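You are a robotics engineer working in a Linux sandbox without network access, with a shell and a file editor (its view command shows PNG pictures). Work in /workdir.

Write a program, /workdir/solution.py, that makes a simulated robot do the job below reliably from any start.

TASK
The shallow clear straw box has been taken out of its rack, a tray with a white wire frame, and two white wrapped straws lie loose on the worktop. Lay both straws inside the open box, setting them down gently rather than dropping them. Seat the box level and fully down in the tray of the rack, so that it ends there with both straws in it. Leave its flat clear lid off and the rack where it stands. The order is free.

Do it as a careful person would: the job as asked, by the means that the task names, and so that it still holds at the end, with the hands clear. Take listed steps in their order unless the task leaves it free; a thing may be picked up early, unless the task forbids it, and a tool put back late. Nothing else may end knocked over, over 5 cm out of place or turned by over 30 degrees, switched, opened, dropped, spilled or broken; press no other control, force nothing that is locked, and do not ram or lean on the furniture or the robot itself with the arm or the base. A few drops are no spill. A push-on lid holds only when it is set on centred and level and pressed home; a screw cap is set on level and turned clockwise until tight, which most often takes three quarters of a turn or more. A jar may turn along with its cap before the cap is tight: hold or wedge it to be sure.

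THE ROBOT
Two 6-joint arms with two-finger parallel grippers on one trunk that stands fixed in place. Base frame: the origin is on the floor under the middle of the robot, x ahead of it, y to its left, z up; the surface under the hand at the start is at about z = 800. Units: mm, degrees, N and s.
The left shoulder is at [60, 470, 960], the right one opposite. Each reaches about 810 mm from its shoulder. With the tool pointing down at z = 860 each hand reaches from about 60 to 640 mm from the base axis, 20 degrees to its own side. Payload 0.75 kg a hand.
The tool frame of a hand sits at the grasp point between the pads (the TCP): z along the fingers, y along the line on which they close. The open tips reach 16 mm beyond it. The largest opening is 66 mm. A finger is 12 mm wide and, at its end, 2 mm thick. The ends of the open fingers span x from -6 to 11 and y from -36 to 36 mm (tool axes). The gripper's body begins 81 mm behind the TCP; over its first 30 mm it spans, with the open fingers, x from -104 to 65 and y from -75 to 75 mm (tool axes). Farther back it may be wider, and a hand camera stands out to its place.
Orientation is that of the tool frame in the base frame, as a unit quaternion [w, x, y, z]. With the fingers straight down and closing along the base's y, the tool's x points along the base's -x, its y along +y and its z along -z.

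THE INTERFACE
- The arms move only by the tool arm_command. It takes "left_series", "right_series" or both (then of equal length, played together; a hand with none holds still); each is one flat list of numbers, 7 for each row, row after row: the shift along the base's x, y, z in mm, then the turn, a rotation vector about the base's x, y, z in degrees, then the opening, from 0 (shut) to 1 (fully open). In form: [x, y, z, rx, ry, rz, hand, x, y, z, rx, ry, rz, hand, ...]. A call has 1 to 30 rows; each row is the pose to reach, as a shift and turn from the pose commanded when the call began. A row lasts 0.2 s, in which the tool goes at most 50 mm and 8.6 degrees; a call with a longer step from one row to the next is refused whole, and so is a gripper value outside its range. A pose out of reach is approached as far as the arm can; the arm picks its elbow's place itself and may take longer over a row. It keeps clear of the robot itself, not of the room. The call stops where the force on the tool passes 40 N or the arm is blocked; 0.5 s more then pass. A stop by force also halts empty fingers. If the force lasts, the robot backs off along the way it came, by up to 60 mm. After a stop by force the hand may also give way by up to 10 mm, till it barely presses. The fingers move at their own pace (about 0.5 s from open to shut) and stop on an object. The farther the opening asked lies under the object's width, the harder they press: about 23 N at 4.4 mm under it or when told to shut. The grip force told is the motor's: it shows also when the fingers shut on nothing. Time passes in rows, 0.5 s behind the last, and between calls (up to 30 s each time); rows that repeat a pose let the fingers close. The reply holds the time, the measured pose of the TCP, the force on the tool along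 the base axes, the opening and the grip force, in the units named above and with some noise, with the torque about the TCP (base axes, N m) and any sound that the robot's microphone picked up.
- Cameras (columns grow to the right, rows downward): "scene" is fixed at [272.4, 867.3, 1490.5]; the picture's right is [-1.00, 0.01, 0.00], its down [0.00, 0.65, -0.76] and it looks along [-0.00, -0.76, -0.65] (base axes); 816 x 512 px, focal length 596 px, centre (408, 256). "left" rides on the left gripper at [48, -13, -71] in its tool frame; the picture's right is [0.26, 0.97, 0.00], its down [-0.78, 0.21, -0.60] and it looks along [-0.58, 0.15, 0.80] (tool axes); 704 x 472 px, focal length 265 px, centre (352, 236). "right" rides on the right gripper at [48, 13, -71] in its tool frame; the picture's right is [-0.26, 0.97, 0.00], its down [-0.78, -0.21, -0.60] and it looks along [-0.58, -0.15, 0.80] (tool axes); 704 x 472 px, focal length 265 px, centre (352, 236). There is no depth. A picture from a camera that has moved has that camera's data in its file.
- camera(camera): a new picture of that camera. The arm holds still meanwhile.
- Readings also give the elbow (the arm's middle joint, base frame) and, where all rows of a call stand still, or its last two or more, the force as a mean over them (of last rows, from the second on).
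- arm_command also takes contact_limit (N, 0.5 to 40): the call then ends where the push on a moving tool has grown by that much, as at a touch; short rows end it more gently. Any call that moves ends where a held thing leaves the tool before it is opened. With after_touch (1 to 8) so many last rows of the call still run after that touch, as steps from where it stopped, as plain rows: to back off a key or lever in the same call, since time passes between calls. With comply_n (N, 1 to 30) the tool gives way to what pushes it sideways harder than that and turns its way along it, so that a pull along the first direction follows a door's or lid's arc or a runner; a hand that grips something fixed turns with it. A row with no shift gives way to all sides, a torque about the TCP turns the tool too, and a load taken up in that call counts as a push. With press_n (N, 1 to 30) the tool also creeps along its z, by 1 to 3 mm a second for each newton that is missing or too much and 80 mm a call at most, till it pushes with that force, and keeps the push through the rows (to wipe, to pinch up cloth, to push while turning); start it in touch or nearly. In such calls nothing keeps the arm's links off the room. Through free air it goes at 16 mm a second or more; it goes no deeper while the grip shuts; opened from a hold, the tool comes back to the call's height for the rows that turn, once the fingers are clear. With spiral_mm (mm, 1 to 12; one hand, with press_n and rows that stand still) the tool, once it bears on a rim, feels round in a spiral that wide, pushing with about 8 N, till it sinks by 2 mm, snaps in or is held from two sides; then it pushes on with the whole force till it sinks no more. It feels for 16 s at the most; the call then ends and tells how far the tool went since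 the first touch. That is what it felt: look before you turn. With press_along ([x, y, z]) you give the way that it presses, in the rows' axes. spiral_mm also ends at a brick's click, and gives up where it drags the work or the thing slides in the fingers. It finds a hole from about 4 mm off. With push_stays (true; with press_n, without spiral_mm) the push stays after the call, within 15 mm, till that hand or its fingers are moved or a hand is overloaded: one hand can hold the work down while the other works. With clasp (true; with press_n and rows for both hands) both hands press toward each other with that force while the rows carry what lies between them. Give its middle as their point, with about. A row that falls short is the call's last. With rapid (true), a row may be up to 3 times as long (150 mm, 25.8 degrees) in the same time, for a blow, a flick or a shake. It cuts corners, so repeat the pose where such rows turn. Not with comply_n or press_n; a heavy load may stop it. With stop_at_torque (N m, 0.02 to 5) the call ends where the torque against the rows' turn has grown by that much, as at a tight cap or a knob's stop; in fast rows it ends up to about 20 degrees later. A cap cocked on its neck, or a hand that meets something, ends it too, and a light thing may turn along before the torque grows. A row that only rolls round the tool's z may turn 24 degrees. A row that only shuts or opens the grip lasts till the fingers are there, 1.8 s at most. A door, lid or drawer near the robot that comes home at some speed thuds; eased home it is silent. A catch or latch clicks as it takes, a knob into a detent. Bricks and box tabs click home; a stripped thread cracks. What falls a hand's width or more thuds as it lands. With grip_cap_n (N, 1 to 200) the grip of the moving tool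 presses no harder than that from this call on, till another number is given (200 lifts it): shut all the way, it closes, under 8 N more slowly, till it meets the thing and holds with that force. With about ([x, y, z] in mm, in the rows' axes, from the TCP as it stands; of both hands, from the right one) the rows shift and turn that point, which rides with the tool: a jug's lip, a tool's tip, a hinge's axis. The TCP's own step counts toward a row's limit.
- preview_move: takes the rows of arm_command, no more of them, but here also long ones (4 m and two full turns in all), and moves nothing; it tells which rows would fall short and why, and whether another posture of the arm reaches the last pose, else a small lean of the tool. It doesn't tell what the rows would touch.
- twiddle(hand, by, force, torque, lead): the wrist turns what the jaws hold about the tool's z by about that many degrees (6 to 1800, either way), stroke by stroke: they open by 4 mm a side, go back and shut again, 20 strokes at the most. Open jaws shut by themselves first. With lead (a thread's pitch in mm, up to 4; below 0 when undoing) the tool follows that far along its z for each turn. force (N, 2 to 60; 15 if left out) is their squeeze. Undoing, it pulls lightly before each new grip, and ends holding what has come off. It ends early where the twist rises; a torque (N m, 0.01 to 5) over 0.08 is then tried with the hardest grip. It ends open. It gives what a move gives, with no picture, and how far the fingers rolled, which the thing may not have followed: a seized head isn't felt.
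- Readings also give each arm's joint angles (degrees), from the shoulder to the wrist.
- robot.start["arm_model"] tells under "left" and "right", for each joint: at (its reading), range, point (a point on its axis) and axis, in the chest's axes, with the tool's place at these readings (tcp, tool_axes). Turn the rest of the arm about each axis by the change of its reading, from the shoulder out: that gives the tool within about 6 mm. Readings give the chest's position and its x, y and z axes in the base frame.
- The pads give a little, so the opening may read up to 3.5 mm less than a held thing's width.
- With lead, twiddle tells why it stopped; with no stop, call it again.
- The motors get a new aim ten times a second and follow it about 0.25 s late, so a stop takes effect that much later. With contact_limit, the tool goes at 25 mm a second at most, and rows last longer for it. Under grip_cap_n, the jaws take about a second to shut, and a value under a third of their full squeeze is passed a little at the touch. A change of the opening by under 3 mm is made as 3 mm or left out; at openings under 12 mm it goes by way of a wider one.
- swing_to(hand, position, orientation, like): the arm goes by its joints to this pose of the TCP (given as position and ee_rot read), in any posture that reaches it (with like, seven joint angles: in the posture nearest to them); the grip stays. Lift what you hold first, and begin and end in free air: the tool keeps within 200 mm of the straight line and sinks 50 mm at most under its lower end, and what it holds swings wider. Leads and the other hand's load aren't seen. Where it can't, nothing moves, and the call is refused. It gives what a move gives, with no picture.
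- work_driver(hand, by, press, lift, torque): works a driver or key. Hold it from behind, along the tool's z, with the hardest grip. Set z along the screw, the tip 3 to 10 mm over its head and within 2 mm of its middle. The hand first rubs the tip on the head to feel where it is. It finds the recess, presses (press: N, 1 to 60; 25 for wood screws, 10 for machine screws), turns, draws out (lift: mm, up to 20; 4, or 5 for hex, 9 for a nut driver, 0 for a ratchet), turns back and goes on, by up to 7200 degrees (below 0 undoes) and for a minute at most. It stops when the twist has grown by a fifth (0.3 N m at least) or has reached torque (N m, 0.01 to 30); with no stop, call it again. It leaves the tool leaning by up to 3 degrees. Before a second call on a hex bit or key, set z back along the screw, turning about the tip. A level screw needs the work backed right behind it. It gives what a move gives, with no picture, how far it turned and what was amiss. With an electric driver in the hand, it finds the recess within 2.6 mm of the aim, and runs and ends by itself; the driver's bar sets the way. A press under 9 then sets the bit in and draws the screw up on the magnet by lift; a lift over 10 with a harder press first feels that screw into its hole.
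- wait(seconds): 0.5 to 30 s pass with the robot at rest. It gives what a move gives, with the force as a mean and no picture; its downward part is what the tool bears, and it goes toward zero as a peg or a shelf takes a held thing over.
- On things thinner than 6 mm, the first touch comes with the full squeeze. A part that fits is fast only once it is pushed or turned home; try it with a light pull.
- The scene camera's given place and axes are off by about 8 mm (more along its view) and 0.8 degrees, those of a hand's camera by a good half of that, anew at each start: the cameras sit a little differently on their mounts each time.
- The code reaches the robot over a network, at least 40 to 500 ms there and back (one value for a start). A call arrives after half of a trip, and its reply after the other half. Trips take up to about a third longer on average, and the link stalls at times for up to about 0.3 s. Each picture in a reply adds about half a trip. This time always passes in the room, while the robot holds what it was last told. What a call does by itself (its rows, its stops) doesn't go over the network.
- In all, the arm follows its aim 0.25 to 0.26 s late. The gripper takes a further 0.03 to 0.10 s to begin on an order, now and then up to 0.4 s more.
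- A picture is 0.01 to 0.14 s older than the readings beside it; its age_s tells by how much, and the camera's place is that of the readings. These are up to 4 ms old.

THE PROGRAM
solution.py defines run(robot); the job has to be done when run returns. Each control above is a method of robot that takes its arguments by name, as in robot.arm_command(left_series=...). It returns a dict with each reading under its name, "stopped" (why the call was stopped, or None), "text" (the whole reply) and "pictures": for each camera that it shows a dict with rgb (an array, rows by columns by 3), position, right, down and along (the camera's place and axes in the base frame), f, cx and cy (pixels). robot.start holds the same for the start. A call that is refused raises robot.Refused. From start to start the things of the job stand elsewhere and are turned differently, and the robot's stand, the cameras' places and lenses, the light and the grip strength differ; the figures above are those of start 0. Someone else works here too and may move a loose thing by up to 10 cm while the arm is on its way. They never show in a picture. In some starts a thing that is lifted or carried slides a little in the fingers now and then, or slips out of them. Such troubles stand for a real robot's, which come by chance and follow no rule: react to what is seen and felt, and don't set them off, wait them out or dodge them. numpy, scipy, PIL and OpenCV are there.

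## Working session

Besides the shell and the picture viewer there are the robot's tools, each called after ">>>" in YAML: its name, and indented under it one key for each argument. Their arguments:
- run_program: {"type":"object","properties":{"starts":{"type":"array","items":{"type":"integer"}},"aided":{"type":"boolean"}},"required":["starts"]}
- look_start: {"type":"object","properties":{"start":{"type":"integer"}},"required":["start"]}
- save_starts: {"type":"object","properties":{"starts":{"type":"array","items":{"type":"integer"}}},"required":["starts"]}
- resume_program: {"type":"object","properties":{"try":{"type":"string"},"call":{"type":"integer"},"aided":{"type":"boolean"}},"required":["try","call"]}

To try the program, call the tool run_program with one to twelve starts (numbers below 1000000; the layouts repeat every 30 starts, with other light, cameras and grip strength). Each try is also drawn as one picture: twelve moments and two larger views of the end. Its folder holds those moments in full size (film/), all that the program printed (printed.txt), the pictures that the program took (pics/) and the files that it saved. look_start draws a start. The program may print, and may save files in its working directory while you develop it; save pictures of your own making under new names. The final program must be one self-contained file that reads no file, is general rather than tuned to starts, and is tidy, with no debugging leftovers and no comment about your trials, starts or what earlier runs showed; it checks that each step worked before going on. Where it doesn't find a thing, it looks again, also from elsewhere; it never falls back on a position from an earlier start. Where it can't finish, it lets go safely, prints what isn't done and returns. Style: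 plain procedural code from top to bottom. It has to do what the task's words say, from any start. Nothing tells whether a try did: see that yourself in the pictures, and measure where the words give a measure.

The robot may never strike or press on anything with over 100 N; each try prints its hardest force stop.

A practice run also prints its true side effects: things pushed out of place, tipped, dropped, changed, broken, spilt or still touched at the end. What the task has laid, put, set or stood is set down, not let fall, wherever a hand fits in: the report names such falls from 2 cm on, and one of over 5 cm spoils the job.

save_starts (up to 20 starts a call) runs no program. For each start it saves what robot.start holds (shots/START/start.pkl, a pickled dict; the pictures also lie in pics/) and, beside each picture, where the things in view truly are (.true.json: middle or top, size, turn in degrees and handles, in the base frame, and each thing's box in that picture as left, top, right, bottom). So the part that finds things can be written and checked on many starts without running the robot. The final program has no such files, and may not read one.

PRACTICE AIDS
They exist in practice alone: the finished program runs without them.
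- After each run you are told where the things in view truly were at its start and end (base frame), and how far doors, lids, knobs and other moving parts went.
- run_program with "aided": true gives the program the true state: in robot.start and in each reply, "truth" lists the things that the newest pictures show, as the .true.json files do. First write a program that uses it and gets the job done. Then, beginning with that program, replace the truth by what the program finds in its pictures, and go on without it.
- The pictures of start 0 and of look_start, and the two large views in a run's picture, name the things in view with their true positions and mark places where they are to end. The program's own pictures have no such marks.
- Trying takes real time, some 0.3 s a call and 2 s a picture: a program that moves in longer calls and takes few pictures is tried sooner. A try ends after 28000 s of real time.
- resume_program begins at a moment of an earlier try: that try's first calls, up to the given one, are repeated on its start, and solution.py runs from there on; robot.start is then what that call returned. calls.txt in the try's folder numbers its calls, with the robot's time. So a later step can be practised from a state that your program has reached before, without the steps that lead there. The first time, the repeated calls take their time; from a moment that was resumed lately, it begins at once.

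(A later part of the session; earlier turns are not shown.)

```bash
cd /workdir && cat src/b_vision.py
```

```text
# ---------------------------------------------------------------- edge models

def line(a, b, pieces, ridge=False, bulge=0.0, other=0.5, slop=0.4, chance=0.8, foot=(0, 0, 0)):
    """A straight edge as rows of: start, end, the step down to the foot that forms the outline on the
    camera's side, whether it is a thin bright ridge or a step, how far the outline bulges beyond the line,
    the weight of the unusual contrast, the slop in mm and the chance that a piece shows."""
    p = np.linspace(a, b, pieces + 1)
    return [np.r_[p[i], p[i + 1], foot, ridge, bulge, other, slop, chance] for i in range(pieces)]


def ring(hx, hy, radius, z, pieces, foot=(0, 0), **look):
    """A level rectangle with round corners; pieces counts long sides, short sides and corners."""
    rows = []
    for k in range(4):
        R = frame([0, 0, 0, 90 * k, 0, 0])[:3, :3]
        u, v = (hy, hx) if k % 2 else (hx, hy)
        rows += line(R @ [u, radius - v, z], R @ [u, v - radius, z], pieces[k % 2], foot=R @ [foot[0], 0, foot[1]], **look)
        rows += line(R @ [u - 0.09 * radius, v - 0.515 * radius, z], R @ [u - 0.515 * radius, v - 0.09 * radius, z],
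                     pieces[2], foot=R @ [0.7 * foot[0], 0.7 * foot[0], foot[1]], **look)
    return rows


def rod(a, b, pieces, radius):
    look = dict(bulge=radius, other=0.7, slop=0.3, chance=0.65)
    return line(a, b, pieces, **look) + line(b, a, pieces, **look)


def edge_models():
    box = ring(58.6, 87.7, 11.2, 39.1, (6, 4, 1), ridge=True, other=0.4, slop=0.35, chance=0.7)
    box += ring(60, 89, 12.2, 39.5, (4, 3, 0), foot=(-0.4, -35.7), other=0.6, slop=1.0, chance=0.5)
    rack = ring(77, 100, 23.2, 18.7, (6, 4, 1), foot=(-5.4, -15.7), bulge=1.2, other=0.6)
    rack += rod((-69, -15, 30), (-69, -15, 190), 3, 3) + rod((-69, 85, 30), (-69, 85, 190), 3, 3)
    rack += rod((-69, -48, 200.6), (-69, 118, 200.6), 4, 3.7)
    for y, radius in ((-64.3, 3.7), (-15, 3.2), (36, 3.2), (85, 3.2), (137, 3.7)):
        rack += rod((-50, y, 200), (-13, y, 202.7), 1, radius)
    straw, fingers = [], []
    for side in (1, -1):
        look = dict(bulge=2.1, other=0.4, chance=0.9)
        straw += line((3.5 * side, -73.7 * side, 4.2), (3.5 * side, 73.7 * side, 4.2), 4, slop=0.6, **look)
        straw += line((4 * side, 76.7 * side, 4.2), (-4 * side, 76.7 * side, 4.2), 1, **look)
        for x, y in ((3.5, 57.5), (-3.5, 69.5)):        # a dark band lies near one of the ends
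            straw += line((x * side, y * side, 6), (-x * side, y * side, 6), 1, other=0.1, slop=0.6, chance=0.4)
        for a, b, pieces in (((-14.5, 47.46, 14), (-8.27, 35.97, -15), 5), ((-6.5, 33, -15.65), (0.9, 33, -15.65), 2),
                             ((1.9, 33.2, -15), (19.17, 37.75, 35), 6)):
            ends = np.array([a, b]) * [1, side, 1]
            fingers += line(*ends[::side], pieces, other=0.15, slop=0.08)
    return {"box": np.array(box), "rack": np.array(rack), "straw": np.array(straw),
            "left": np.array(fingers), "right": np.array(fingers)}


EDGES = edge_models()
CONVINCING = {"rack": 90, "box": 60, "straw": 22, "fingers": 45}    # log odds that a fit needs to stand alone
RIDGE, BULGE, OTHER, SLOP, CHANCE = range(9, 14)


def outline(T, edges, use_foot=None):
    """The ends of a model's edges in a camera's frame, and which of them lie at the foot."""
    top = edges[:, :6].reshape(-1, 2, 3)
    top, foot = carry(T, top), carry(T, top + edges[:, None, 6:9])
    if use_foot is None:
        use_foot = np.sum(np.cross(top[:, 0], top[:, 1]) * foot[:, 0], 1) > 1e-3
    ends = np.where(use_foot[:, None, None], foot, top)
    outward = np.cross(ends[:, 0], ends[:, 1])
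    return ends + (outward * (edges[:, BULGE] / norm(outward, axis=1))[:, None])[:, None], use_foot


# ---------------------------------------------------------------- fitting a model to a picture

def pixels(view, points):
    return view.centre + view.f * points[..., :2] / np.maximum(points[..., 2:], 3)


def make_view(s, camera, picture):
    """A grey picture in which the robot is blanked out; taken marks the edges that are accounted for."""
    grey = picture["rgb"].astype(np.float32) @ np.float32([0.33, 0.42, 0.25])
    view = SimpleNamespace(camera=camera, f=picture["f"], centre=np.array([picture["cx"], picture["cy"]]) - 0.5,
                           whole=grey, taken=np.zeros_like(grey))
    view.grain = 5 * np.percentile(np.abs(np.diff(cv2.GaussianBlur(grey, (0, 0), 0.9), axis=0)), 35)
    to_camera = inv(camera_frame(s, camera, s.x))
    hidden = np.zeros(grey.shape, np.uint8)
    for hand in HANDS:
        opening = s.reply[f"{hand}_opening"]
        frames = links(hand, joints(hand, place(s, hand)))
        if hand == camera:
            finger = ([(-8.3, 3, -TIP), (2, 0, -TIP), (-8.3, 0, -TIP), (26, 6, 55), (-20, 24, 40), (26, 60, 55)],
                      [(-24, 6, 35), (-25, 40, 35), (20, 6, 55), (-20, 6, 58), (-25, 52, 58), (-15, 8, 18), (-15, 20, 18)])
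            bodies = [(2, (np.array(part) + [0, opening / 2, 0]) * [1, side, 1]) for part in finger for side in (1, -1)]
        else:
            bodies = [(link, corners(np.subtract(low, radius), np.add(high, radius)))
                      for link, low, high, radius in arm_shapes(opening)]
        for link, points in bodies:
            points = carry(to_camera @ frames[link], points)
            if points[:, 2].max() > 3:
                cv2.fillConvexPoly(hidden, cv2.convexHull(pixels(view, points).astype(np.int32)), 1)
    view.grey = np.where(cv2.dilate(hidden, np.ones((5, 5), np.uint8)), np.float32("nan"), grey)
    return view


def edge_peaks(view, grey, ends, normal, edges, scale, reach):
    """For each piece of edge: the offsets of likely edges across it, how much each stands out among its
    neighbours, and whether the piece itself is in plain view."""
    step, most, window = 0.5, 10, max(reach, 20)
    offsets = np.arange(-window - 10, window + 10.1, step)
    along = np.linspace(ends[:, 0], ends[:, 1], 25, axis=1)[:, 1::2]
    grid = (along[:, :, None] + normal[:, None, None] * offsets[:, None]).astype(np.float32).reshape(-1, len(offsets), 2)
    profiles, taken = (cv2.remap(image, grid, None, cv2.INTER_LINEAR, borderValue=np.nan).reshape(len(ends), 12, -1).mean(1)
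                       for image in (grey, view.taken))
    rises = ndimage.gaussian_filter1d(profiles, 0.9 / step, order=1, axis=1, truncate=3) * 2.3 / step
    noise = view.grain / np.sqrt(np.clip(norm(ends[:, 1] - ends[:, 0], axis=1) / 3, 1, 12)) + 0.25
    found, gain, seen = np.zeros((len(ends), most)), np.zeros((len(ends), most)), np.zeros(len(ends), bool)
    for i, (rise, edge) in enumerate(zip(rises, edges)):
        if edge[RIDGE]:
            half = np.clip(scale[i], 1.1, 6)
            up, down = np.interp(offsets - half, offsets, rise), -np.interp(offsets + half, offsets, rise)
            strength = np.maximum(up + down, -edge[OTHER] * (up + down)) / 2 - 0.15 * np.abs(up - down)
        else:
            strength = np.maximum(rise, -edge[OTHER] * rise)
        plain = np.isfinite(strength) & (np.abs(offsets) <= window) & (taken[i] < 0.7)
        seen[i] = plain[np.abs(offsets) <= 1].all()
        r = np.where(plain, strength / noise[i], np.inf)
        k = 1 + np.flatnonzero((r[1:-1] > r[:-2]) & (r[1:-1] >= r[2:]) & plain[1:-1] & (r[1:-1] > 1))
        rivals = np.sum(np.minimum(r[k] / r[k, None], 1)**3, 1) - 1
        rarity = 1 / (0.2 / r[k]**2 + 0.004 + rivals / max(plain.sum() * step, 20))
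        best = np.argsort(-rarity * (np.abs(offsets[k]) <= reach))[:most]
        k = k[best]
        found[i, :len(k)] = offsets[k] + step / 2 * (r[k - 1] - r[k + 1]) / (r[k - 1] - 2 * r[k] + r[k + 1])
        gain[i, :len(k)] = rarity[best] * edge[CHANCE] / (1 - edge[CHANCE])
    return found, gain, seen


def pair_up(J, found, gain, mean, cov, sigma, beam):
    """Beam search for the likeliest choice of one peak, or none, for each piece of edge."""
    mean, cov, score, picks = mean[None], cov[None], np.zeros(1), np.full((1, len(J)), -1)
    for i in np.argsort(-np.log1p(gain.max(1)) * np.random.default_rng(beam).uniform(0.3, 1, len(J))):
        lever = cov @ J[i]
        variance = lever @ J[i] + sigma[i]**2
        miss = found[i] - (mean @ J[i])[:, None]
        like = gain[i] * np.exp(-0.5 * miss**2 / variance[:, None]) / np.sqrt(2 * np.pi * variance)[:, None]
        like = np.c_[like, np.ones(len(like))]
        settled = (variance < 2 * sigma[i]**2 + 0.5)[:, None]
        like = np.where(settled, (like == like.max(1, keepdims=True)) * like.sum(1, keepdims=True), like)
        total = (score[:, None] + np.log(like + 1e-300)).ravel()
        kept = np.argsort(-total)[:beam]
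        kept = kept[total[kept] > total[kept[0]] - 25]
        parent, peak = np.divmod(kept, like.shape[1])
        peak[peak == found.shape[1]] = -1
        pull = lever[parent] * ((peak >= 0) / variance[parent])[:, None]
        mean, cov = mean[parent] + pull * miss[parent, peak, None], cov[parent] - pull[:, :, None] * lever[parent, None]
        score, picks = total[kept], picks[parent]
        picks[:, i] = peak
    return mean[0], picks[0]


def fit(s, view, name, x, P, near=False):
    """Fit a thing's edges, or the open fingers', to a view; near says that the guess is right to a few pixels.
    Gives the log odds of the fit, the share of the model in plain view and, if the fit is clear,
    the camera that saw it and the state that follows from it."""
    def sight(states):
        return inv(camera_frame(s, view.camera, states)) @ place(s, name, states)

    edges, unit = EDGES[kind(name)], np.eye(6)
    grey = 60 * np.log(view.whole + 30) if name in HANDS else view.grey
    root, back = np.linalg.cholesky(P), inv(sight(x))
    basis = root @ np.linalg.svd(slopes(lambda y: pose_of(back @ sight(y)), x) @ root, full_matrices=False)[2].T
    z, info = np.zeros(6), 0 * unit
    for turn in range(4):
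        sights = sight(x + np.vstack([z, z + 1e-3 * unit]) @ basis.T)
        ends, use_foot = outline(sights[0], edges)
        uv = pixels(view, ends)
        length = norm(uv[:, 1] - uv[:, 0], axis=1)
        use = (ends[..., 2].min(1) > 15) & (length > 2.5) & np.all(np.abs(uv.mean(1) - view.centre) < view.centre + 10, 1)
        if use.sum() < 4:
            return SimpleNamespace(score=0.0, share=0.0, by=set(), x=x, P=P)
        uv, middle = uv[use], uv[use].mean(1)
        normal = (uv[:, 1] - uv[:, 0])[:, ::-1] * [1, -1] / length[use, None]
        J = np.stack([np.sum((pixels(view, outline(T, edges, use_foot)[0][use]).mean(1) - middle) * normal, 1) / 1e-3
                      for T in sights[1:]], 1)
        cov = inv(unit + (near * J.T @ J / (1.5 * len(J)) if turn == 0 else info / (400 if turn == 1 else 40)))
        spread = np.sqrt(np.sum(J @ cov * J, 1))
        scale = np.hypot(view.f, np.sum((middle - view.centre) * normal, 1)) / ends[use, :, 2].mean(1)
        found, gain, seen = edge_peaks(view, grey, uv, normal, edges[use], scale, int(np.clip(3 * spread.max(), 6, 60)))
        sigma = np.sqrt(0.25**2 + (edges[use, SLOP] * scale * (1 + use_foot[use]))**2 + (0.09 * spread)**2)
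        step, picks = pair_up(J, found, gain, -cov @ z, cov, sigma, 600 if turn == 0 else 100)
        offset = found[np.arange(len(J)), picks]
        for _ in range(4):
            weight = (picks >= 0) / (sigma**2 + (offset - J @ step)**2 / 4)
            info = J.T @ (J * weight[:, None])
            step = np.linalg.solve(unit + info, J.T @ (weight * offset) - z)
        z = z + step
    like = np.sum(gain * np.exp(-0.5 * ((found - (J @ step)[:, None]) / sigma[:, None])**2), 1) / (2.5 * sigma)
    score = np.sum(seen * np.log((1 - edges[use, CHANCE]) * (1 + like))) - z @ z / 2 - np.linalg.slogdet(unit + info)[1] / 2
    if score < 8:
        return SimpleNamespace(score=score, share=seen.sum() / len(edges), by=set(), x=x, P=P)
    return SimpleNamespace(score=score, share=seen.sum() / len(edges), by={view.camera}, x=x + basis @ z,
                           P=P - basis @ (unit - inv(unit + info / 2)) @ basis.T)


# ---------------------------------------------------------------- seeking a thing

def sweep(s, view, name, area):
    """The most promising poses of a thing that lies on the worktop, within an area."""
    hx, hy, height = OUTLINE[kind(name)]
    cell = 1.87
    nx, ny = round(hx / cell), round(hy / cell)
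    middle = area.mean(0)
    to_camera = inv(camera_frame(s, view.camera, s.x))
    lens = np.array([[view.f, 0, view.centre[0]], [0, view.f, view.centre[1]], [0, 0, 1]])
    blur = np.clip(0.4 * cell * view.f / norm(to_camera @ [*middle, TABLE, 1]), 0.5, 2)
    images = cv2.merge([cv2.GaussianBlur(view.grey, (0, 0), blur), cv2.dilate(view.taken, np.ones((3, 3)))])
    found = []
    for yaw in np.arange(0, 180, 2.5):
        T = frame([*middle, TABLE + height, yaw, 0, 0])
        size = ((np.abs(T[:2, :2].T) @ (area[1] - middle) + [hx, hy]) / cell).astype(int) + 6
        cells = np.array([[cell, 0, -cell * size[0]], [0, cell, -cell * size[1]], [0, 0, 0], [0, 0, 1]])
        flat, taken = cv2.split(cv2.warpPerspective(images, lens @ (to_camera @ T @ cells)[:3], tuple(2 * size + 1),
                                                    flags=cv2.INTER_LINEAR | cv2.WARP_INVERSE_MAP, borderValue=(np.nan, 0)))
        total = 0
        for axis, half, length in ((1, nx, ny), (0, ny, nx)):
            along = lambda n: (1, n) if axis else (n, 1)
            rise = np.gradient(flat, axis=axis)
            plain = cv2.blur((np.isfinite(rise) & (taken < 0.5)).astype(np.float32), along(5)) > 0.3
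            rise = np.abs(cv2.blur(np.nan_to_num(rise), along(min(9, 2 * length - 1))))
            rise /= rise + 2 * cv2.blur(rise, (15, 15)) + 0.2 * view.grain + 0.2
            rise = cv2.dilate(np.where(plain, rise, np.float32(0.2)), np.ones(along(3)))
            side = np.log(cv2.blur(rise, along(2 * int(0.85 * length) + 1)) + 0.05) * np.sqrt(length)
            total = total + np.roll(side, half, axis) + np.roll(side, -half, axis)
        v, u = np.nonzero(total == cv2.dilate(total, np.ones((7, 7))))
        spots = (T @ cells @ [u, v, np.ones(len(u))])[:2].T
        within = np.all((spots > area[0]) & (spots < area[1]), 1)
        found.append(np.c_[total[v, u], spots, np.full(len(u), yaw)][within])
    found, best = np.vstack(found), []
    while len(found) and len(best) < 6:
        _, x, y, yaw = found[found[:, 0].argmax()]
        best.append([x, y, TABLE, yaw, 0, 0])
        found = found[(np.hypot(found[:, 1] - x, found[:, 2] - y) > 15) | (np.abs(wrap(found[:, 3] - yaw, 180)) > 10)]
    return np.array(best).reshape(-1, 6)


def support(s, name, spot):
    """The height of what a thing lies on at a spot: the worktop, the tray's floor or the box's."""
    height = TABLE
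    for under, floor in (("rack", TRAY_FLOOR), ("box", BOX_FLOOR)):
        if under in s.known and THINGS.index(under) < THINGS.index(name):
            if np.all(np.abs(inv(place(s, under)) @ [*spot[:2], TABLE, 1])[:2] < OUTLINE[under][:2]):
                height += floor
    return height


def fit_all(s, views, name, first):
    """Carry a fit on through further views, adding up the scores."""
    for view in views:
        more = fit(s, view, name, first.x, first.P)
        first = SimpleNamespace(score=first.score + more.score, share=max(first.share, more.share), by=first.by | more.by,
                                x=more.x, P=more.P)
    return first


def seek(s, views, name):
    """Fits of a thing at its most promising poses: around its last place if that is known, else anywhere.
    A thing that has been handled may also lean on a rim."""
    area = WORKTOP
    if name in s.known:
        area = np.clip(place(s, name)[:2, 3] + [[-130], [130]], *WORKTOP)
    to_holder = inv(place(s, s.held[name])) if name in s.held else np.eye(4)
    lies = [(0, [30, 30, 0.5, 20, 0.4, 0.4])]
    if name in s.handled:
        lies.append((10, [30, 30, 8, 20, 5, 5]) if name == "box" else (20, [30, 30, 15, 20, 1, 10]))
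    fits = []
    for view in views:
        tried = []
        for guess in sweep(s, view, name, area):
            for turn in (0, 180) if name == "rack" else (0,):
                for rise, sigma in lies:
                    pose = frame([*guess[:2], support(s, name, guess) + rise, guess[3] + turn, 0, 0])
                    tried.append(fit(s, view, name, *reset(s.x, s.P, name, pose_of(to_holder @ pose), sigma), near=True))
        others = [other for other in views if other is not view]
        fits += [fit_all(s, others, name, f) for f in sorted(tried, key=lambda f: -f.score)[:3] if f.by]
    return fits


def mark_taken(s, view, names):
    """Mark the edges of these things in a view, and the whole of a straw, as accounted for."""
    view.taken[:] = 0
    for name in names:
        ends = outline(inv(camera_frame(s, view.camera, s.x)) @ place(s, name), EDGES[kind(name)])[0]
        ends = np.round(pixels(view, ends[ends[..., 2].min(1) > 15])).astype(np.int32)
        cv2.polylines(view.taken, list(ends), False, 1, 3)
        if name in STRAWS and len(ends):
            cv2.fillConvexPoly(view.taken, cv2.convexHull(ends.reshape(-1, 2)), 1)


def realign(s, view):
    """Begin the belief about an arm anew if that explains its camera's picture much better. Tells whether it does."""
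    def explain(names, x, P):
        total = 0
        for name in names:
            f = fit(s, view, name, x, P)
            total, x, P = total + max(f.score, 0), f.x, f.P
        return total, x, P

    hand = view.camera
    names = [name for name in THINGS if name in s.known and hand not in (s.held.get(name), s.held.get(s.held.get(name)))]
    mark_taken(s, view, s.known - set(names))
    x, P = reset(s.x, s.P, hand, 0, np.zeros_like(s.x[AT[hand]]))
    P[AT[hand], AT[hand]] = s.first_P[AT[hand], AT[hand]]
    anew = [explain(names[k:] + names[:k], x, P) for k in range(len(names))]
    total, x, P = max(anew, key=lambda tried: tried[0], default=(0, x, P))
    better = total > 1.3 * explain(names, s.x, s.P)[0] + 25
    if better:
        s.x, s.P = x, P
    return better


def update(s, views, hunt):
    """Fit each thing to the views. The things in hunt are also sought afresh, as are those that are in view
    but don't fit. Gives the cameras that saw each thing."""
    seen = {}
    for name in THINGS:
        in_hand = s.held.get(name) in HANDS
        for view in views:
            mark_taken(s, view, () if in_hand and name in STRAWS else s.known - {name})
        fits, enough = [], CONVINCING[kind(name)]
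        if name in s.known:
            doubt(s, name, [0.3, 0.3, 0, 0.15, 0, 0])
            fits.append(fit_all(s, views, name, SimpleNamespace(score=0.0, share=0.0, by=set(), x=s.x, P=s.P)))
        amiss = fits and fits[0].share > 0.6 and fits[0].score < enough
        if (name in hunt or amiss) and not in_hand:
            fits += [f for f in seek(s, views, name) if f.score > max([enough] + [8 + old.score for old in fits])]
        best = max(fits, key=lambda f: f.score, default=None)
        if best and best.score > enough / 2:
            s.x, s.P, seen[name] = best.x, best.P, best.by
            s.known.add(name)
    return seen


def fit_fingers(s, hand, picture):
    """Learn from the open fingers in a hand's picture how the camera sits on the hand."""
    if s.reply[f"{hand}_opening"] > OPEN - 1:
        fingers = fit(s, make_view(s, hand, picture), hand, s.x, s.P)
        if fingers.score > CONVINCING["fingers"]:
            s.x, s.P = fingers.x, fingers.P


def look(s, cameras, hunt=()):
    """Take pictures and bring the belief up to date. Gives the cameras that saw each thing."""
    views = []
    for camera in cameras:
        picture = s.robot.camera(camera=camera)["pictures"][camera]
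        if camera in HANDS:
            s.q[camera] = joints(camera, given_frame(picture) @ inv(s.mount[camera]))
            fit_fingers(s, camera, picture)
        views.append(make_view(s, camera, picture))
    seen = update(s, views, hunt)
    if any([realign(s, view) for view in views if view.camera in HANDS]):
        seen = update(s, views, hunt)
    return seen
```

```bash
cd /workdir && cat src/c_plan.py
```

```text
# ---------------------------------------------------------------- room to move

def beads(a, b, spacing):
    return np.linspace(a, b, int(norm(np.subtract(b, a)) / spacing) + 2)


def rim_beads(hx, hy, z):
    ends = np.array([(hx, hy - 12, z), (hx - 12, hy, z), (12 - hx, hy, z), (-hx, hy - 12, z)])
    ends = np.vstack([ends, ends * [-1, -1, 1]])
    return np.vstack([beads(a, b, 12)[:-1] for a, b in zip(ends, np.roll(ends, -1, 0))])


def obstacles(s, hand, load):
    """What a hand has to miss, as rows of: a ball's middle, its radius and the gap that counts as ample."""
    other = HANDS[1 - HANDS.index(hand)]
    frames = links(other, joints(other, place(s, other)))
    groups = [(carry(frames[link], np.unique(corners(low, high), axis=0) if link == 2 else beads(low, high, 50)), radius + 5, 35)
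              for link, low, high, radius in arm_shapes(OPEN)]
    balls = {"rack": [(np.vstack([beads(a, b, 14) for a, b in WIRES]), 5, 22), (rim_beads(77, 100, 17), 2, 4)],
             "box": [(rim_beads(58.6, 87.7, 38), 2, 8)], "straw": [(beads((0, -75, 3), (0, 75, 3), 12), -20, 30)]}
    for name in sorted(s.known - {load}):
        if s.held.get(name, "nothing") not in (hand, load):
            groups += [(carry(place(s, name), points), radius, ample) for points, radius, ample in balls[kind(name)]]
    return np.vstack([np.c_[points, [(radius, ample)] * len(points)] for points, radius, ample in groups]).astype(np.float32)


def room(s, hand, way, opening, load=None, grip=None):
    """How freely a hand stands at each pose, from 1 (ample room) through 0 (touching, or at a joint's limit)
    to less. A load is no obstacle to it; given the load's frame in the hand, grip, it needs room as well."""
    T = frame(way)
    q = joints_for(s, hand, way)
    wrist = T[:, :3, 3] + HAND * T[:, :3, 2] - SHOULDER[hand] - s.x[AT[f"{hand} base"]]
    free = np.min([np.ones(len(q)), (600 - norm(wrist, axis=1)) / 20, (norm(wrist[:, :2], axis=1) - 90) / 40,
                   (78 - q[:, 1]) / 5, (155 - q[:, 2]) / 10, (110 - np.abs(q[:, 3])) / 20, (q[:, 4] - 15) / 15,
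                   (122 - q[:, 4]) / 6, (170 - np.abs(q[:, 5])) / 10], 0)
    k = np.flatnonzero(free > -1)
    frames = list(links(hand, joints(hand, T[k])))
    shapes = arm_shapes(opening)
    if grip is not None:
        frames.append((T @ grip)[k])
        shapes.append((3, (-50, -79, 10), (50, 79, 30), 10) if load == "box" else (3, (-3, -76, 3), (3, 76, 3), 3))
    balls = obstacles(s, hand, load)
    local = [np.moveaxis(carry(inv(F).astype(np.float32), balls[:, :3]), -1, 0).copy() for F in frames]
    for link, low, high, radius in shapes:
        out = [np.abs(p - np.float32((a + b) / 2)) - np.float32((b - a) / 2) for p, a, b in zip(local[link], low, high)]
        gap = np.sqrt(sum(np.maximum(d, 0)**2 for d in out)) + np.minimum(np.maximum(np.maximum(*out[:2]), out[2]), 0)
        free[k] = np.minimum(free[k], np.min((gap - (radius + balls[:, 3])) / balls[:, 4], 1))
        if link >= 2:
            x, y, z = np.moveaxis(carry(frames[link], corners(low, high)), -1, 0)
            clear = [np.maximum(x - 170, z - 826),                  # the robot's own platform
                     np.maximum(610 - x, z - 1060),                 # the sink and what stands beside it
                     np.max([490 - x, y + 340, z - 920], 0)]
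            if link == 2 and radius:
                clear.append(z - TABLE + 5)
            if "rack" not in s.known:
                clear.append(z - 1000)
            free[k] = np.minimum(free[k], (np.min(clear, (0, 2)) - radius) / 18)
    return free


def unwound(hand, pose):
    """Poses with the yaw counted as the wrist has to turn."""
    q, pose = joints(hand, frame(pose)), np.array(pose, float)
    pose[..., 3] += 360 * np.round((q[..., 0] - q[..., 5] - pose[..., 3]) / 360)
    return pose


def hand_pose(s, hand):
    return unwound(hand, pose_of(place(s, hand)))


def distance(a, b):
    return norm((np.asarray(a) - b) * [1, 1, 1, 1.5, 2, 2], axis=-1)


def route(s, hand, start, goal, opening, load=None, grip=None):
    """A way through three via points that keeps clear, the least room along it and its cost.
    A load stays level, low and over the worktop."""
    start, goal = unwound(hand, [start, goal])
    best = np.linspace(start, goal, 5)
    if load:
        best[2:4, 2] = best[:, 2].max()
    steps = np.linspace(0, 1, 13)[1:, None]
    spread = np.array([70, 70, 15, 25, 0, 0] if load else [70, 70, 70, 25, 8, 0])
    for scale, count in ((0, 1), (1.4, 200), (1, 120), (0.7, 80), (0.5, 60), (0.3, 60), (0.2, 60), (0.1, 60)):
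        ways = np.repeat(best[None], count, 0)
        nudge = s.random.normal(size=(count - 1, 3, 6)) * 0.7 + s.random.normal(size=(count - 1, 1, 6))
        ways[1:, 1:4] += scale * spread * nudge * s.random.random((count - 1, 1, 1))
        ways[:, :, 2] = np.maximum(ways[:, :, 2], min(start[2], goal[2]))
        points = (ways[:, :-1, None] + steps * np.diff(ways, axis=1)[:, :, None]).reshape(-1, 6)
        free = room(s, hand, points, opening, load, grip).reshape(count, -1)
        toll = 1 + 30 * (1 - free)**2 + 100 * (free < 0.2)
        if load:
            middle = (frame(points) @ grip)[:, :3, 3].reshape(count, -1, 3)
            toll += (middle[..., 2] - TABLE) / 25 + np.maximum(260 - middle[..., 0], 0) / 10
        costs = np.sum(toll * np.repeat(distance(ways[:, 1:], ways[:, :-1]), len(steps), 1), 1) / len(steps)
        k = costs.argmin()
        best, least = ways[k], free[k].min()
        if scale == 0 and (least > 0.95 and not load or distance(start, goal) < 40):
            break
    return best[1:], least, costs[k]


def viewpoint(s, hand, target, range_, near):
    """A free pose, not far from near, in which the hand's camera has an open view of a point."""
    count = 1500
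    way = poses(0, 0, 0, s.random.uniform(-180, 180, count), s.random.uniform(-45, 10, count), 0)
    way[::3, 3:] = near[3:]
    ranges = range_ * s.random.uniform(1, 1.7, count)
    eye = s.mount[hand][:3, 3]
    aims = eye + ranges[:, None] * poses(0, 0, 0, 0.33, s.random.uniform(-0.25, 0.25, count), -0.93)[:, 3:]
    way[:, :3] = target - (frame(way)[:, :3, :3] @ aims[..., None])[..., 0]
    way = unwound(hand, way)
    rays = carry(frame(way), eye[None])[:, 0] - target
    rays /= norm(rays, axis=1)[:, None]
    arm = obstacles(s, hand, None)
    arm = arm[(arm[:, 4] > 30) & (arm[:, 2] > target[2] + 70), :3] - target
    miss = np.sqrt(np.maximum(np.sum(arm**2, 1) - np.maximum(rays @ arm.T, 0)**2, 0)).min(1)
    cost = (10 * (1 - room(s, hand, way, OPEN)) + np.maximum(80 - miss, 0) / 25 + 2 * ranges / range_
            + 3 * (1 - rays[:, 2]) + distance(way, near) / 250)
    return way[cost.argmin()]


# ---------------------------------------------------------------- where to take hold and where to set down

# The openings for taking and for letting go, the lift that clears the rim of the thing's container,
# the height of the hand's last look over its grip, and the range of a close look.
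HANDLING = {"straw": SimpleNamespace(gape=30, release=19, lift=44, hover=45, range=210),
            "box": SimpleNamespace(gape=28, release=16, lift=26, hover=38, range=270)}


def holds(name):
    """The ways to take hold of a thing: its frames in the hand, and how awkward each is."""
    tilts = (0, -15, 15, -30, 30)
    if name == "box":
        pads = [[58.7, y, 29, yaw, tilt, 0, abs(y) / 40] for y in (0, -25, 25, -50, 50) for yaw in (90, -90) for tilt in tilts]
        pads += [[x, 87.7, 29, yaw, tilt, 0, 0.6 + abs(x) / 40] for x in (0, -25, 25) for yaw in (0, 180) for tilt in tilts]
        pads = np.vstack([pads, np.array(pads) * [-1, -1, 1, 1, 1, 1, 1] + [0, 0, 0, 180, 0, 0, 0]])
        to_hand = frame([3, 0, 6, 0, 0, 0])
    else:
        pads = np.array([[0, y, abs(tilt) / 12, yaw, tilt, 0, abs(y) / 25] for y in (0, -15, 15, -30, 30)
                         for yaw in (90, -90) for tilt in tilts])
        to_hand = frame([3, 0, TIP, 0, 0, 0])
    return inv(frame(pads[:, :6]) @ to_hand), pads[:, 6] + np.abs(pads[:, 4]) / 50


def goals(s, name):
    """The frames at which a thing may be set down, and how awkward each is."""
    if name == "box":
        return place(s, "rack") @ frame([[3, 0, TRAY_FLOOR, turn, 0, 0] for turn in (0, 180)]), np.zeros(2)
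    spots = np.array([[x, 0, BOX_FLOOR, skew + turn, 0, 0] for x in (0, -8, 8, -14, 14) for skew in (-20, 20) for turn in (0, 180)])
    frames, costs = place(s, "box") @ frame(spots), (14 - np.abs(spots[:, 0])) / 10
    spine = beads((0, -76, 0), (0, 76, 0), 4)
    for other in set(STRAWS) - {name}:
        gaps = norm(carry(frames, spine)[:, :, None] - carry(place(s, other), spine), axis=-1).min((1, 2))
        costs += np.maximum(24 - gaps, 0) / 4
    return frames, costs


def strain(s, hand, name, frames, grips):
    """The cost of having a thing at each of these frames (rows) in each of these grips (columns), there and
    lifted, and the hand's poses for that."""
    how = HANDLING[kind(name)]
    way = unwound(hand, pose_of(frames[:, None] @ inv(grips)))
    free = np.min([room(s, hand, way.reshape(-1, 6) + [0, 0, rise, 0, 0, 0], how.release, name)
                   for rise in (0, how.lift)], 0).reshape(way.shape[:2])
    return np.where(free > 0.2, 6 * (1 - free), np.inf), way


def plans(s, name, hands, frames, costs):
    """The ways to bring a thing to one of these frames, best first: cost, hand, grip and the frame's index."""
    grips, awkward = holds(name)
    found = []
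    for hand in hands:
        cost, way = strain(s, hand, name, np.concatenate([place(s, name)[None], frames]), grips)
        total = cost[0] + cost[1:] + awkward + costs[:, None] + distance(way[1:], way[0]) / 300
        total += distance(way[0], hand_pose(s, hand)) / 600
        found += [(total[k, g], hand, grips[g], k) for k, g in zip(*np.nonzero(np.isfinite(total)))]
    return sorted(found, key=lambda plan: plan[0])


def lifted(s, hand, name, T, grip):
    """The hand's pose when it holds a thing at carrying height over the frame T."""
    lift = HANDLING[kind(name)].lift if support(s, name, T[:2, 3]) > TABLE else 20
    return unwound(hand, pose_of(T @ inv(grip))) + [0, 0, lift, 0, 0, 0]


def choose(s, name, hands, frames, costs):
    """The best plan whose way is clear as well, or None."""
    checked = []
    for cost, hand, grip, k in plans(s, name, hands, frames, costs)[:6]:
        if checked and min(plan[0] for plan in checked) < cost + 1:
            break
        ends = [lifted(s, hand, name, T, grip) for T in (place(s, name), frames[k])]
        _, least, toll = route(s, hand, *ends, 0, name, grip)
        if least > 0.15:
            checked.append((cost + toll / 1000, hand, grip, k))
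    return min(checked, key=lambda plan: plan[0], default=None)


def stopovers(s):
    """Free spots on the worktop from which the box goes easily into the rack, and the cost of that."""
    spots = s.random.uniform([290, -250, TABLE, -90, 0, 0], [460, 300, TABLE, 90, 0, 0], (150, 6))
    rim = carry(inv(place(s, "rack")) @ frame(spots), rim_beads(60, 89, 0))
    frames = frame(spots[np.max(np.abs(rim[..., :2]) - [77, 100], 2).min(1) > 25])
    grips, awkward = holds("box")
    costs = np.full(len(frames), np.inf)
    for hand in HANDS:
        seating = strain(s, hand, "box", goals(s, "box")[0], grips)[0].min(0) + awkward
        good = np.argsort(seating)[:20]
        costs = np.minimum(costs, np.min(strain(s, hand, "box", frames, grips[good])[0] + seating[good], 1))
    good = np.argsort(costs)[:30]
    return frames[good], costs[good]
```

```bash
cd /workdir && cat src/d_move.py
```

```text
# ---------------------------------------------------------------- moving

def command_for(s, hand, q, lead=0):
    """The command that brings the joints to q against their sag and friction. lead is 1 or -1 for a joint
    on its way up or down, and 0 for one at rest."""
    upper, fore = UPPER_ARM * np.sin(np.radians(q[1])), FOREARM * np.sin(np.radians(q[1] + q[2]))
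    sag = np.array([0, 0.0032 * upper + 0.0024 * fore, 0.0015 * fore, 0, 0, 0])
    friction = np.array([0.13, 0.34 + 0.62 * abs(sag[1]), 0.44, 0.11, 0.24, 0.15])
    return q - sag + lead * friction + ((1 - lead) * s.trim[hand][0] + (1 + lead) * s.trim[hand][1]) / 2


def take_in(s, hand, reply):
    """Take in the readings after a hand's move. An arm's wobble is forgotten as its posture changes."""
    s.reply = reply
    for arm in HANDS:
        q, part = joints(arm, read_frame(reply, arm)), AT[f"{arm} wobble"]
        kept = np.exp(-norm((q - s.q[arm]) / [40, 40, 40, 80, 80, 160]))
        s.q[arm] = q
        s.x[part] *= kept
        s.P[part] *= kept
        s.P[:, part] *= kept
        doubt(s, f"{arm} wobble", WOBBLE * np.sqrt(1 - kept**2))
    if reply["stopped"]:
        s.command[hand] = s.q[hand]
        raise Setback(f"the {hand} arm was stopped: {reply['stopped']}")


def swing(s, hand, pose):
    """Move a hand to a pose close by. This fixes the commanded pose, from which all rows count."""
    command = command_for(s, hand, joints_for(s, hand, pose))
    T = links(hand, command)[2] @ FLIP
    reply = s.robot.swing_to(hand=hand, position=T[:3, 3].tolist(), like=s.reply[f"{hand}_joint angles"],
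                             orientation=np.roll(Rotation.from_matrix(T[:3, :3]).as_quat(), 1).tolist())
    s.command[hand] = command
    take_in(s, hand, reply)


def send(s, hand, commands, openings):
    """Play joint commands as rows of arm_command. The last opening holds from then on."""
    chain = [s.command[hand]]
    for q in commands:
        step = inv(links(hand, chain[-1])[2]) @ links(hand, q)[2]
        parts = max(norm(step[:3, 3]) / 45, np.degrees(Rotation.from_matrix(step[:3, :3]).magnitude()) / 7.8)
        chain += list(np.linspace(chain[-1], q, int(parts) + 2)[1:])
    openings = np.r_[openings, [openings[-1]] * len(chain)]
    s.opening[hand] = openings[-1]
    for first in range(1, len(chain), 30):
        T = links(hand, np.array(chain[first - 1:first + 30]))[2]
        turns = Rotation.from_matrix(T[1:, :3, :3] @ T[0, :3, :3].T).as_rotvec(degrees=True)
        rows = np.c_[T[1:, :3, 3] - T[0, :3, 3], turns, openings[first - 1:][:len(turns)] / OPEN]
        reply = s.robot.arm_command(**{f"{hand}_series": rows.ravel().tolist()})
        s.command[hand] = chain[first - 1 + len(rows)]
        take_in(s, hand, reply)


def leads(s, hand, aims):
    """Which way each joint is going at each of these aims, from -1 to 1."""
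    found = [np.zeros(6)]
    for step in np.diff(aims, axis=0, prepend=[s.q[hand]]):
        found.append(np.clip(found[-1] + step / 0.2, -1, 1))
    return found[1:]


def move(s, hand, way, pace=22.0):
    """Move a hand through poses in free air, pace mm in a row, and ease the push off at the end.
    What each joint misses by trims its later commands in that direction."""
    way = unwound(hand, np.vstack([hand_pose(s, hand), way]))
    legs = np.diff(way, axis=0)
    marks = np.cumsum(np.r_[0, np.maximum(norm(legs[:, :3], axis=1), 3.5 * norm(legs[:, 3:], axis=1)) + 1e-6])
    count = int(marks[-1] / pace) + 3
    steps = np.cumsum(np.min([np.ones(count), np.arange(1, count + 1) / 2, np.arange(count, 0, -1) / 3], 0))
    aims = joints_for(s, hand, np.stack([np.interp(steps / steps[-1] * marks[-1], marks, column) for column in way.T], 1))
    going = leads(s, hand, aims)
    commands = [command_for(s, hand, q, lead) for q, lead in zip(aims, going)]
    send(s, hand, commands + [commands[-1]] * 2 + [command_for(s, hand, aims[-1])], [s.opening[hand]])
    if distance(way[-1], hand_pose(s, hand)) > 30:
        swing(s, hand, hand_pose(s, hand))
        raise Setback(f"the {hand} arm does not get where it is sent")
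    s.trim[hand] += 0.35 * np.clip(aims[-1] - s.q[hand], -0.5, 0.5) * [1 - going[-1], 1 + going[-1]]


def settle(s, hand, pose, tolerance=2.0):
    """Move to a pose close by, and correct until the hand is there."""
    for _ in range(3):
        if distance(unwound(hand, pose), hand_pose(s, hand)) > tolerance:
            move(s, hand, [pose], pace=10)


def touch_down(s, hand, pose):
    """Lower a hand in small steps toward a pose and a little beyond, until it lags or the force rises,
    and take the push off again. Tells whether it met anything."""
    depths = np.arange(pose[2] - hand_pose(s, hand)[2] + 3, 9, 1.1)
    aims = joints_for(s, hand, pose - poses(0, 0, depths, 0, 0, 0))
    lags, pushes, met = [], [], False
    for depth, q, lead in zip(depths, aims, leads(s, hand, aims)):
        send(s, hand, [command_for(s, hand, q, lead)], [s.opening[hand]])
        lags.append(hand_pose(s, hand)[2] - pose[2] + depth)
        pushes.append(s.reply[f"{hand}_ft_force"][2])
        met = lags[-1] > min(lags[-5:]) + 2.2 or len(pushes) > 3 and pushes[-1] > np.median(pushes[-6:-1]) + 3.5
        if met:
            break
    send(s, hand, [command_for(s, hand, s.q[hand])], [s.opening[hand]])
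    return met


def fingers(s, hand, opening):
    send(s, hand, [s.command[hand]] * (6 if opening == 0 else 2), [opening])


def pinch(s, hand):
    """Close the fingers on a straw, which a full grip would crush. The jaws move by whole millimetres, and squeeze
    on if they stay over half a millimetre wider than asked: so they are sent just under the straw's width,
    and then asked for nearly that width."""
    width = 2 * OUTLINE["straw"][0] - 0.1
    for _ in range(4):
        fingers(s, hand, width + 7)
        stop = width - 1.2 + (s.reply[f"{hand}_opening"] - width + 1.21) % 1
        send(s, hand, [s.command[hand]] * 2, [stop + 0.3, np.clip(width - 0.2, stop + 0.3, stop + 0.75)])
        if s.reply[f"{hand}_grasp_force"] > 1.6:
            return
        width = min(width, s.reply[f"{hand}_opening"])


def travel(s, hand, goal, load=None):
    """Move a hand to a pose along a clear way."""
    start = hand_pose(s, hand)
    grip = frame(s.x[AT[load]]) if load else None
    opening = s.reply[f"{hand}_opening"]
    at_ends = room(s, hand, np.array([start, goal]), opening, load, grip)
    for wanted in (0.5, 0.35, 0.2, 0.1):
        way, least, _ = route(s, hand, start, goal, opening, load, grip)
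        if least > min(wanted, at_ends[0] - 0.05, max(at_ends[1] - 0.05, 0.1)):
            return move(s, hand, way, pace=22 if least > 0.7 else 12)
    raise Setback(f"there is no clear way for the {hand} hand")


def park(s, hand):
    """Take a hand out of the way, to where its camera overlooks the worktop."""
    side = 1 if hand == "left" else -1
    pose = np.array([230, 400 * side, 1090, -55 * side, -15, 0])
    if distance(pose, hand_pose(s, hand)) > 30:
        travel(s, hand, pose)
    if s.opening[hand] < OPEN:
        fingers(s, hand, OPEN)


def rise(s, hand, height):
    """Lift a hand straight up, or as near to that as there is room for."""
    start = hand_pose(s, hand)
    ends = start + [[x, y, z, 0, 0, 0] for z in (height, 0.7 * height) for x in (0, -8, 8) for y in (0, -8, 8)]
    free = room(s, hand, ends, s.reply[f"{hand}_opening"])
    move(s, hand, [ends[np.argmax(np.minimum(free, 0.5))]], pace=10)
```

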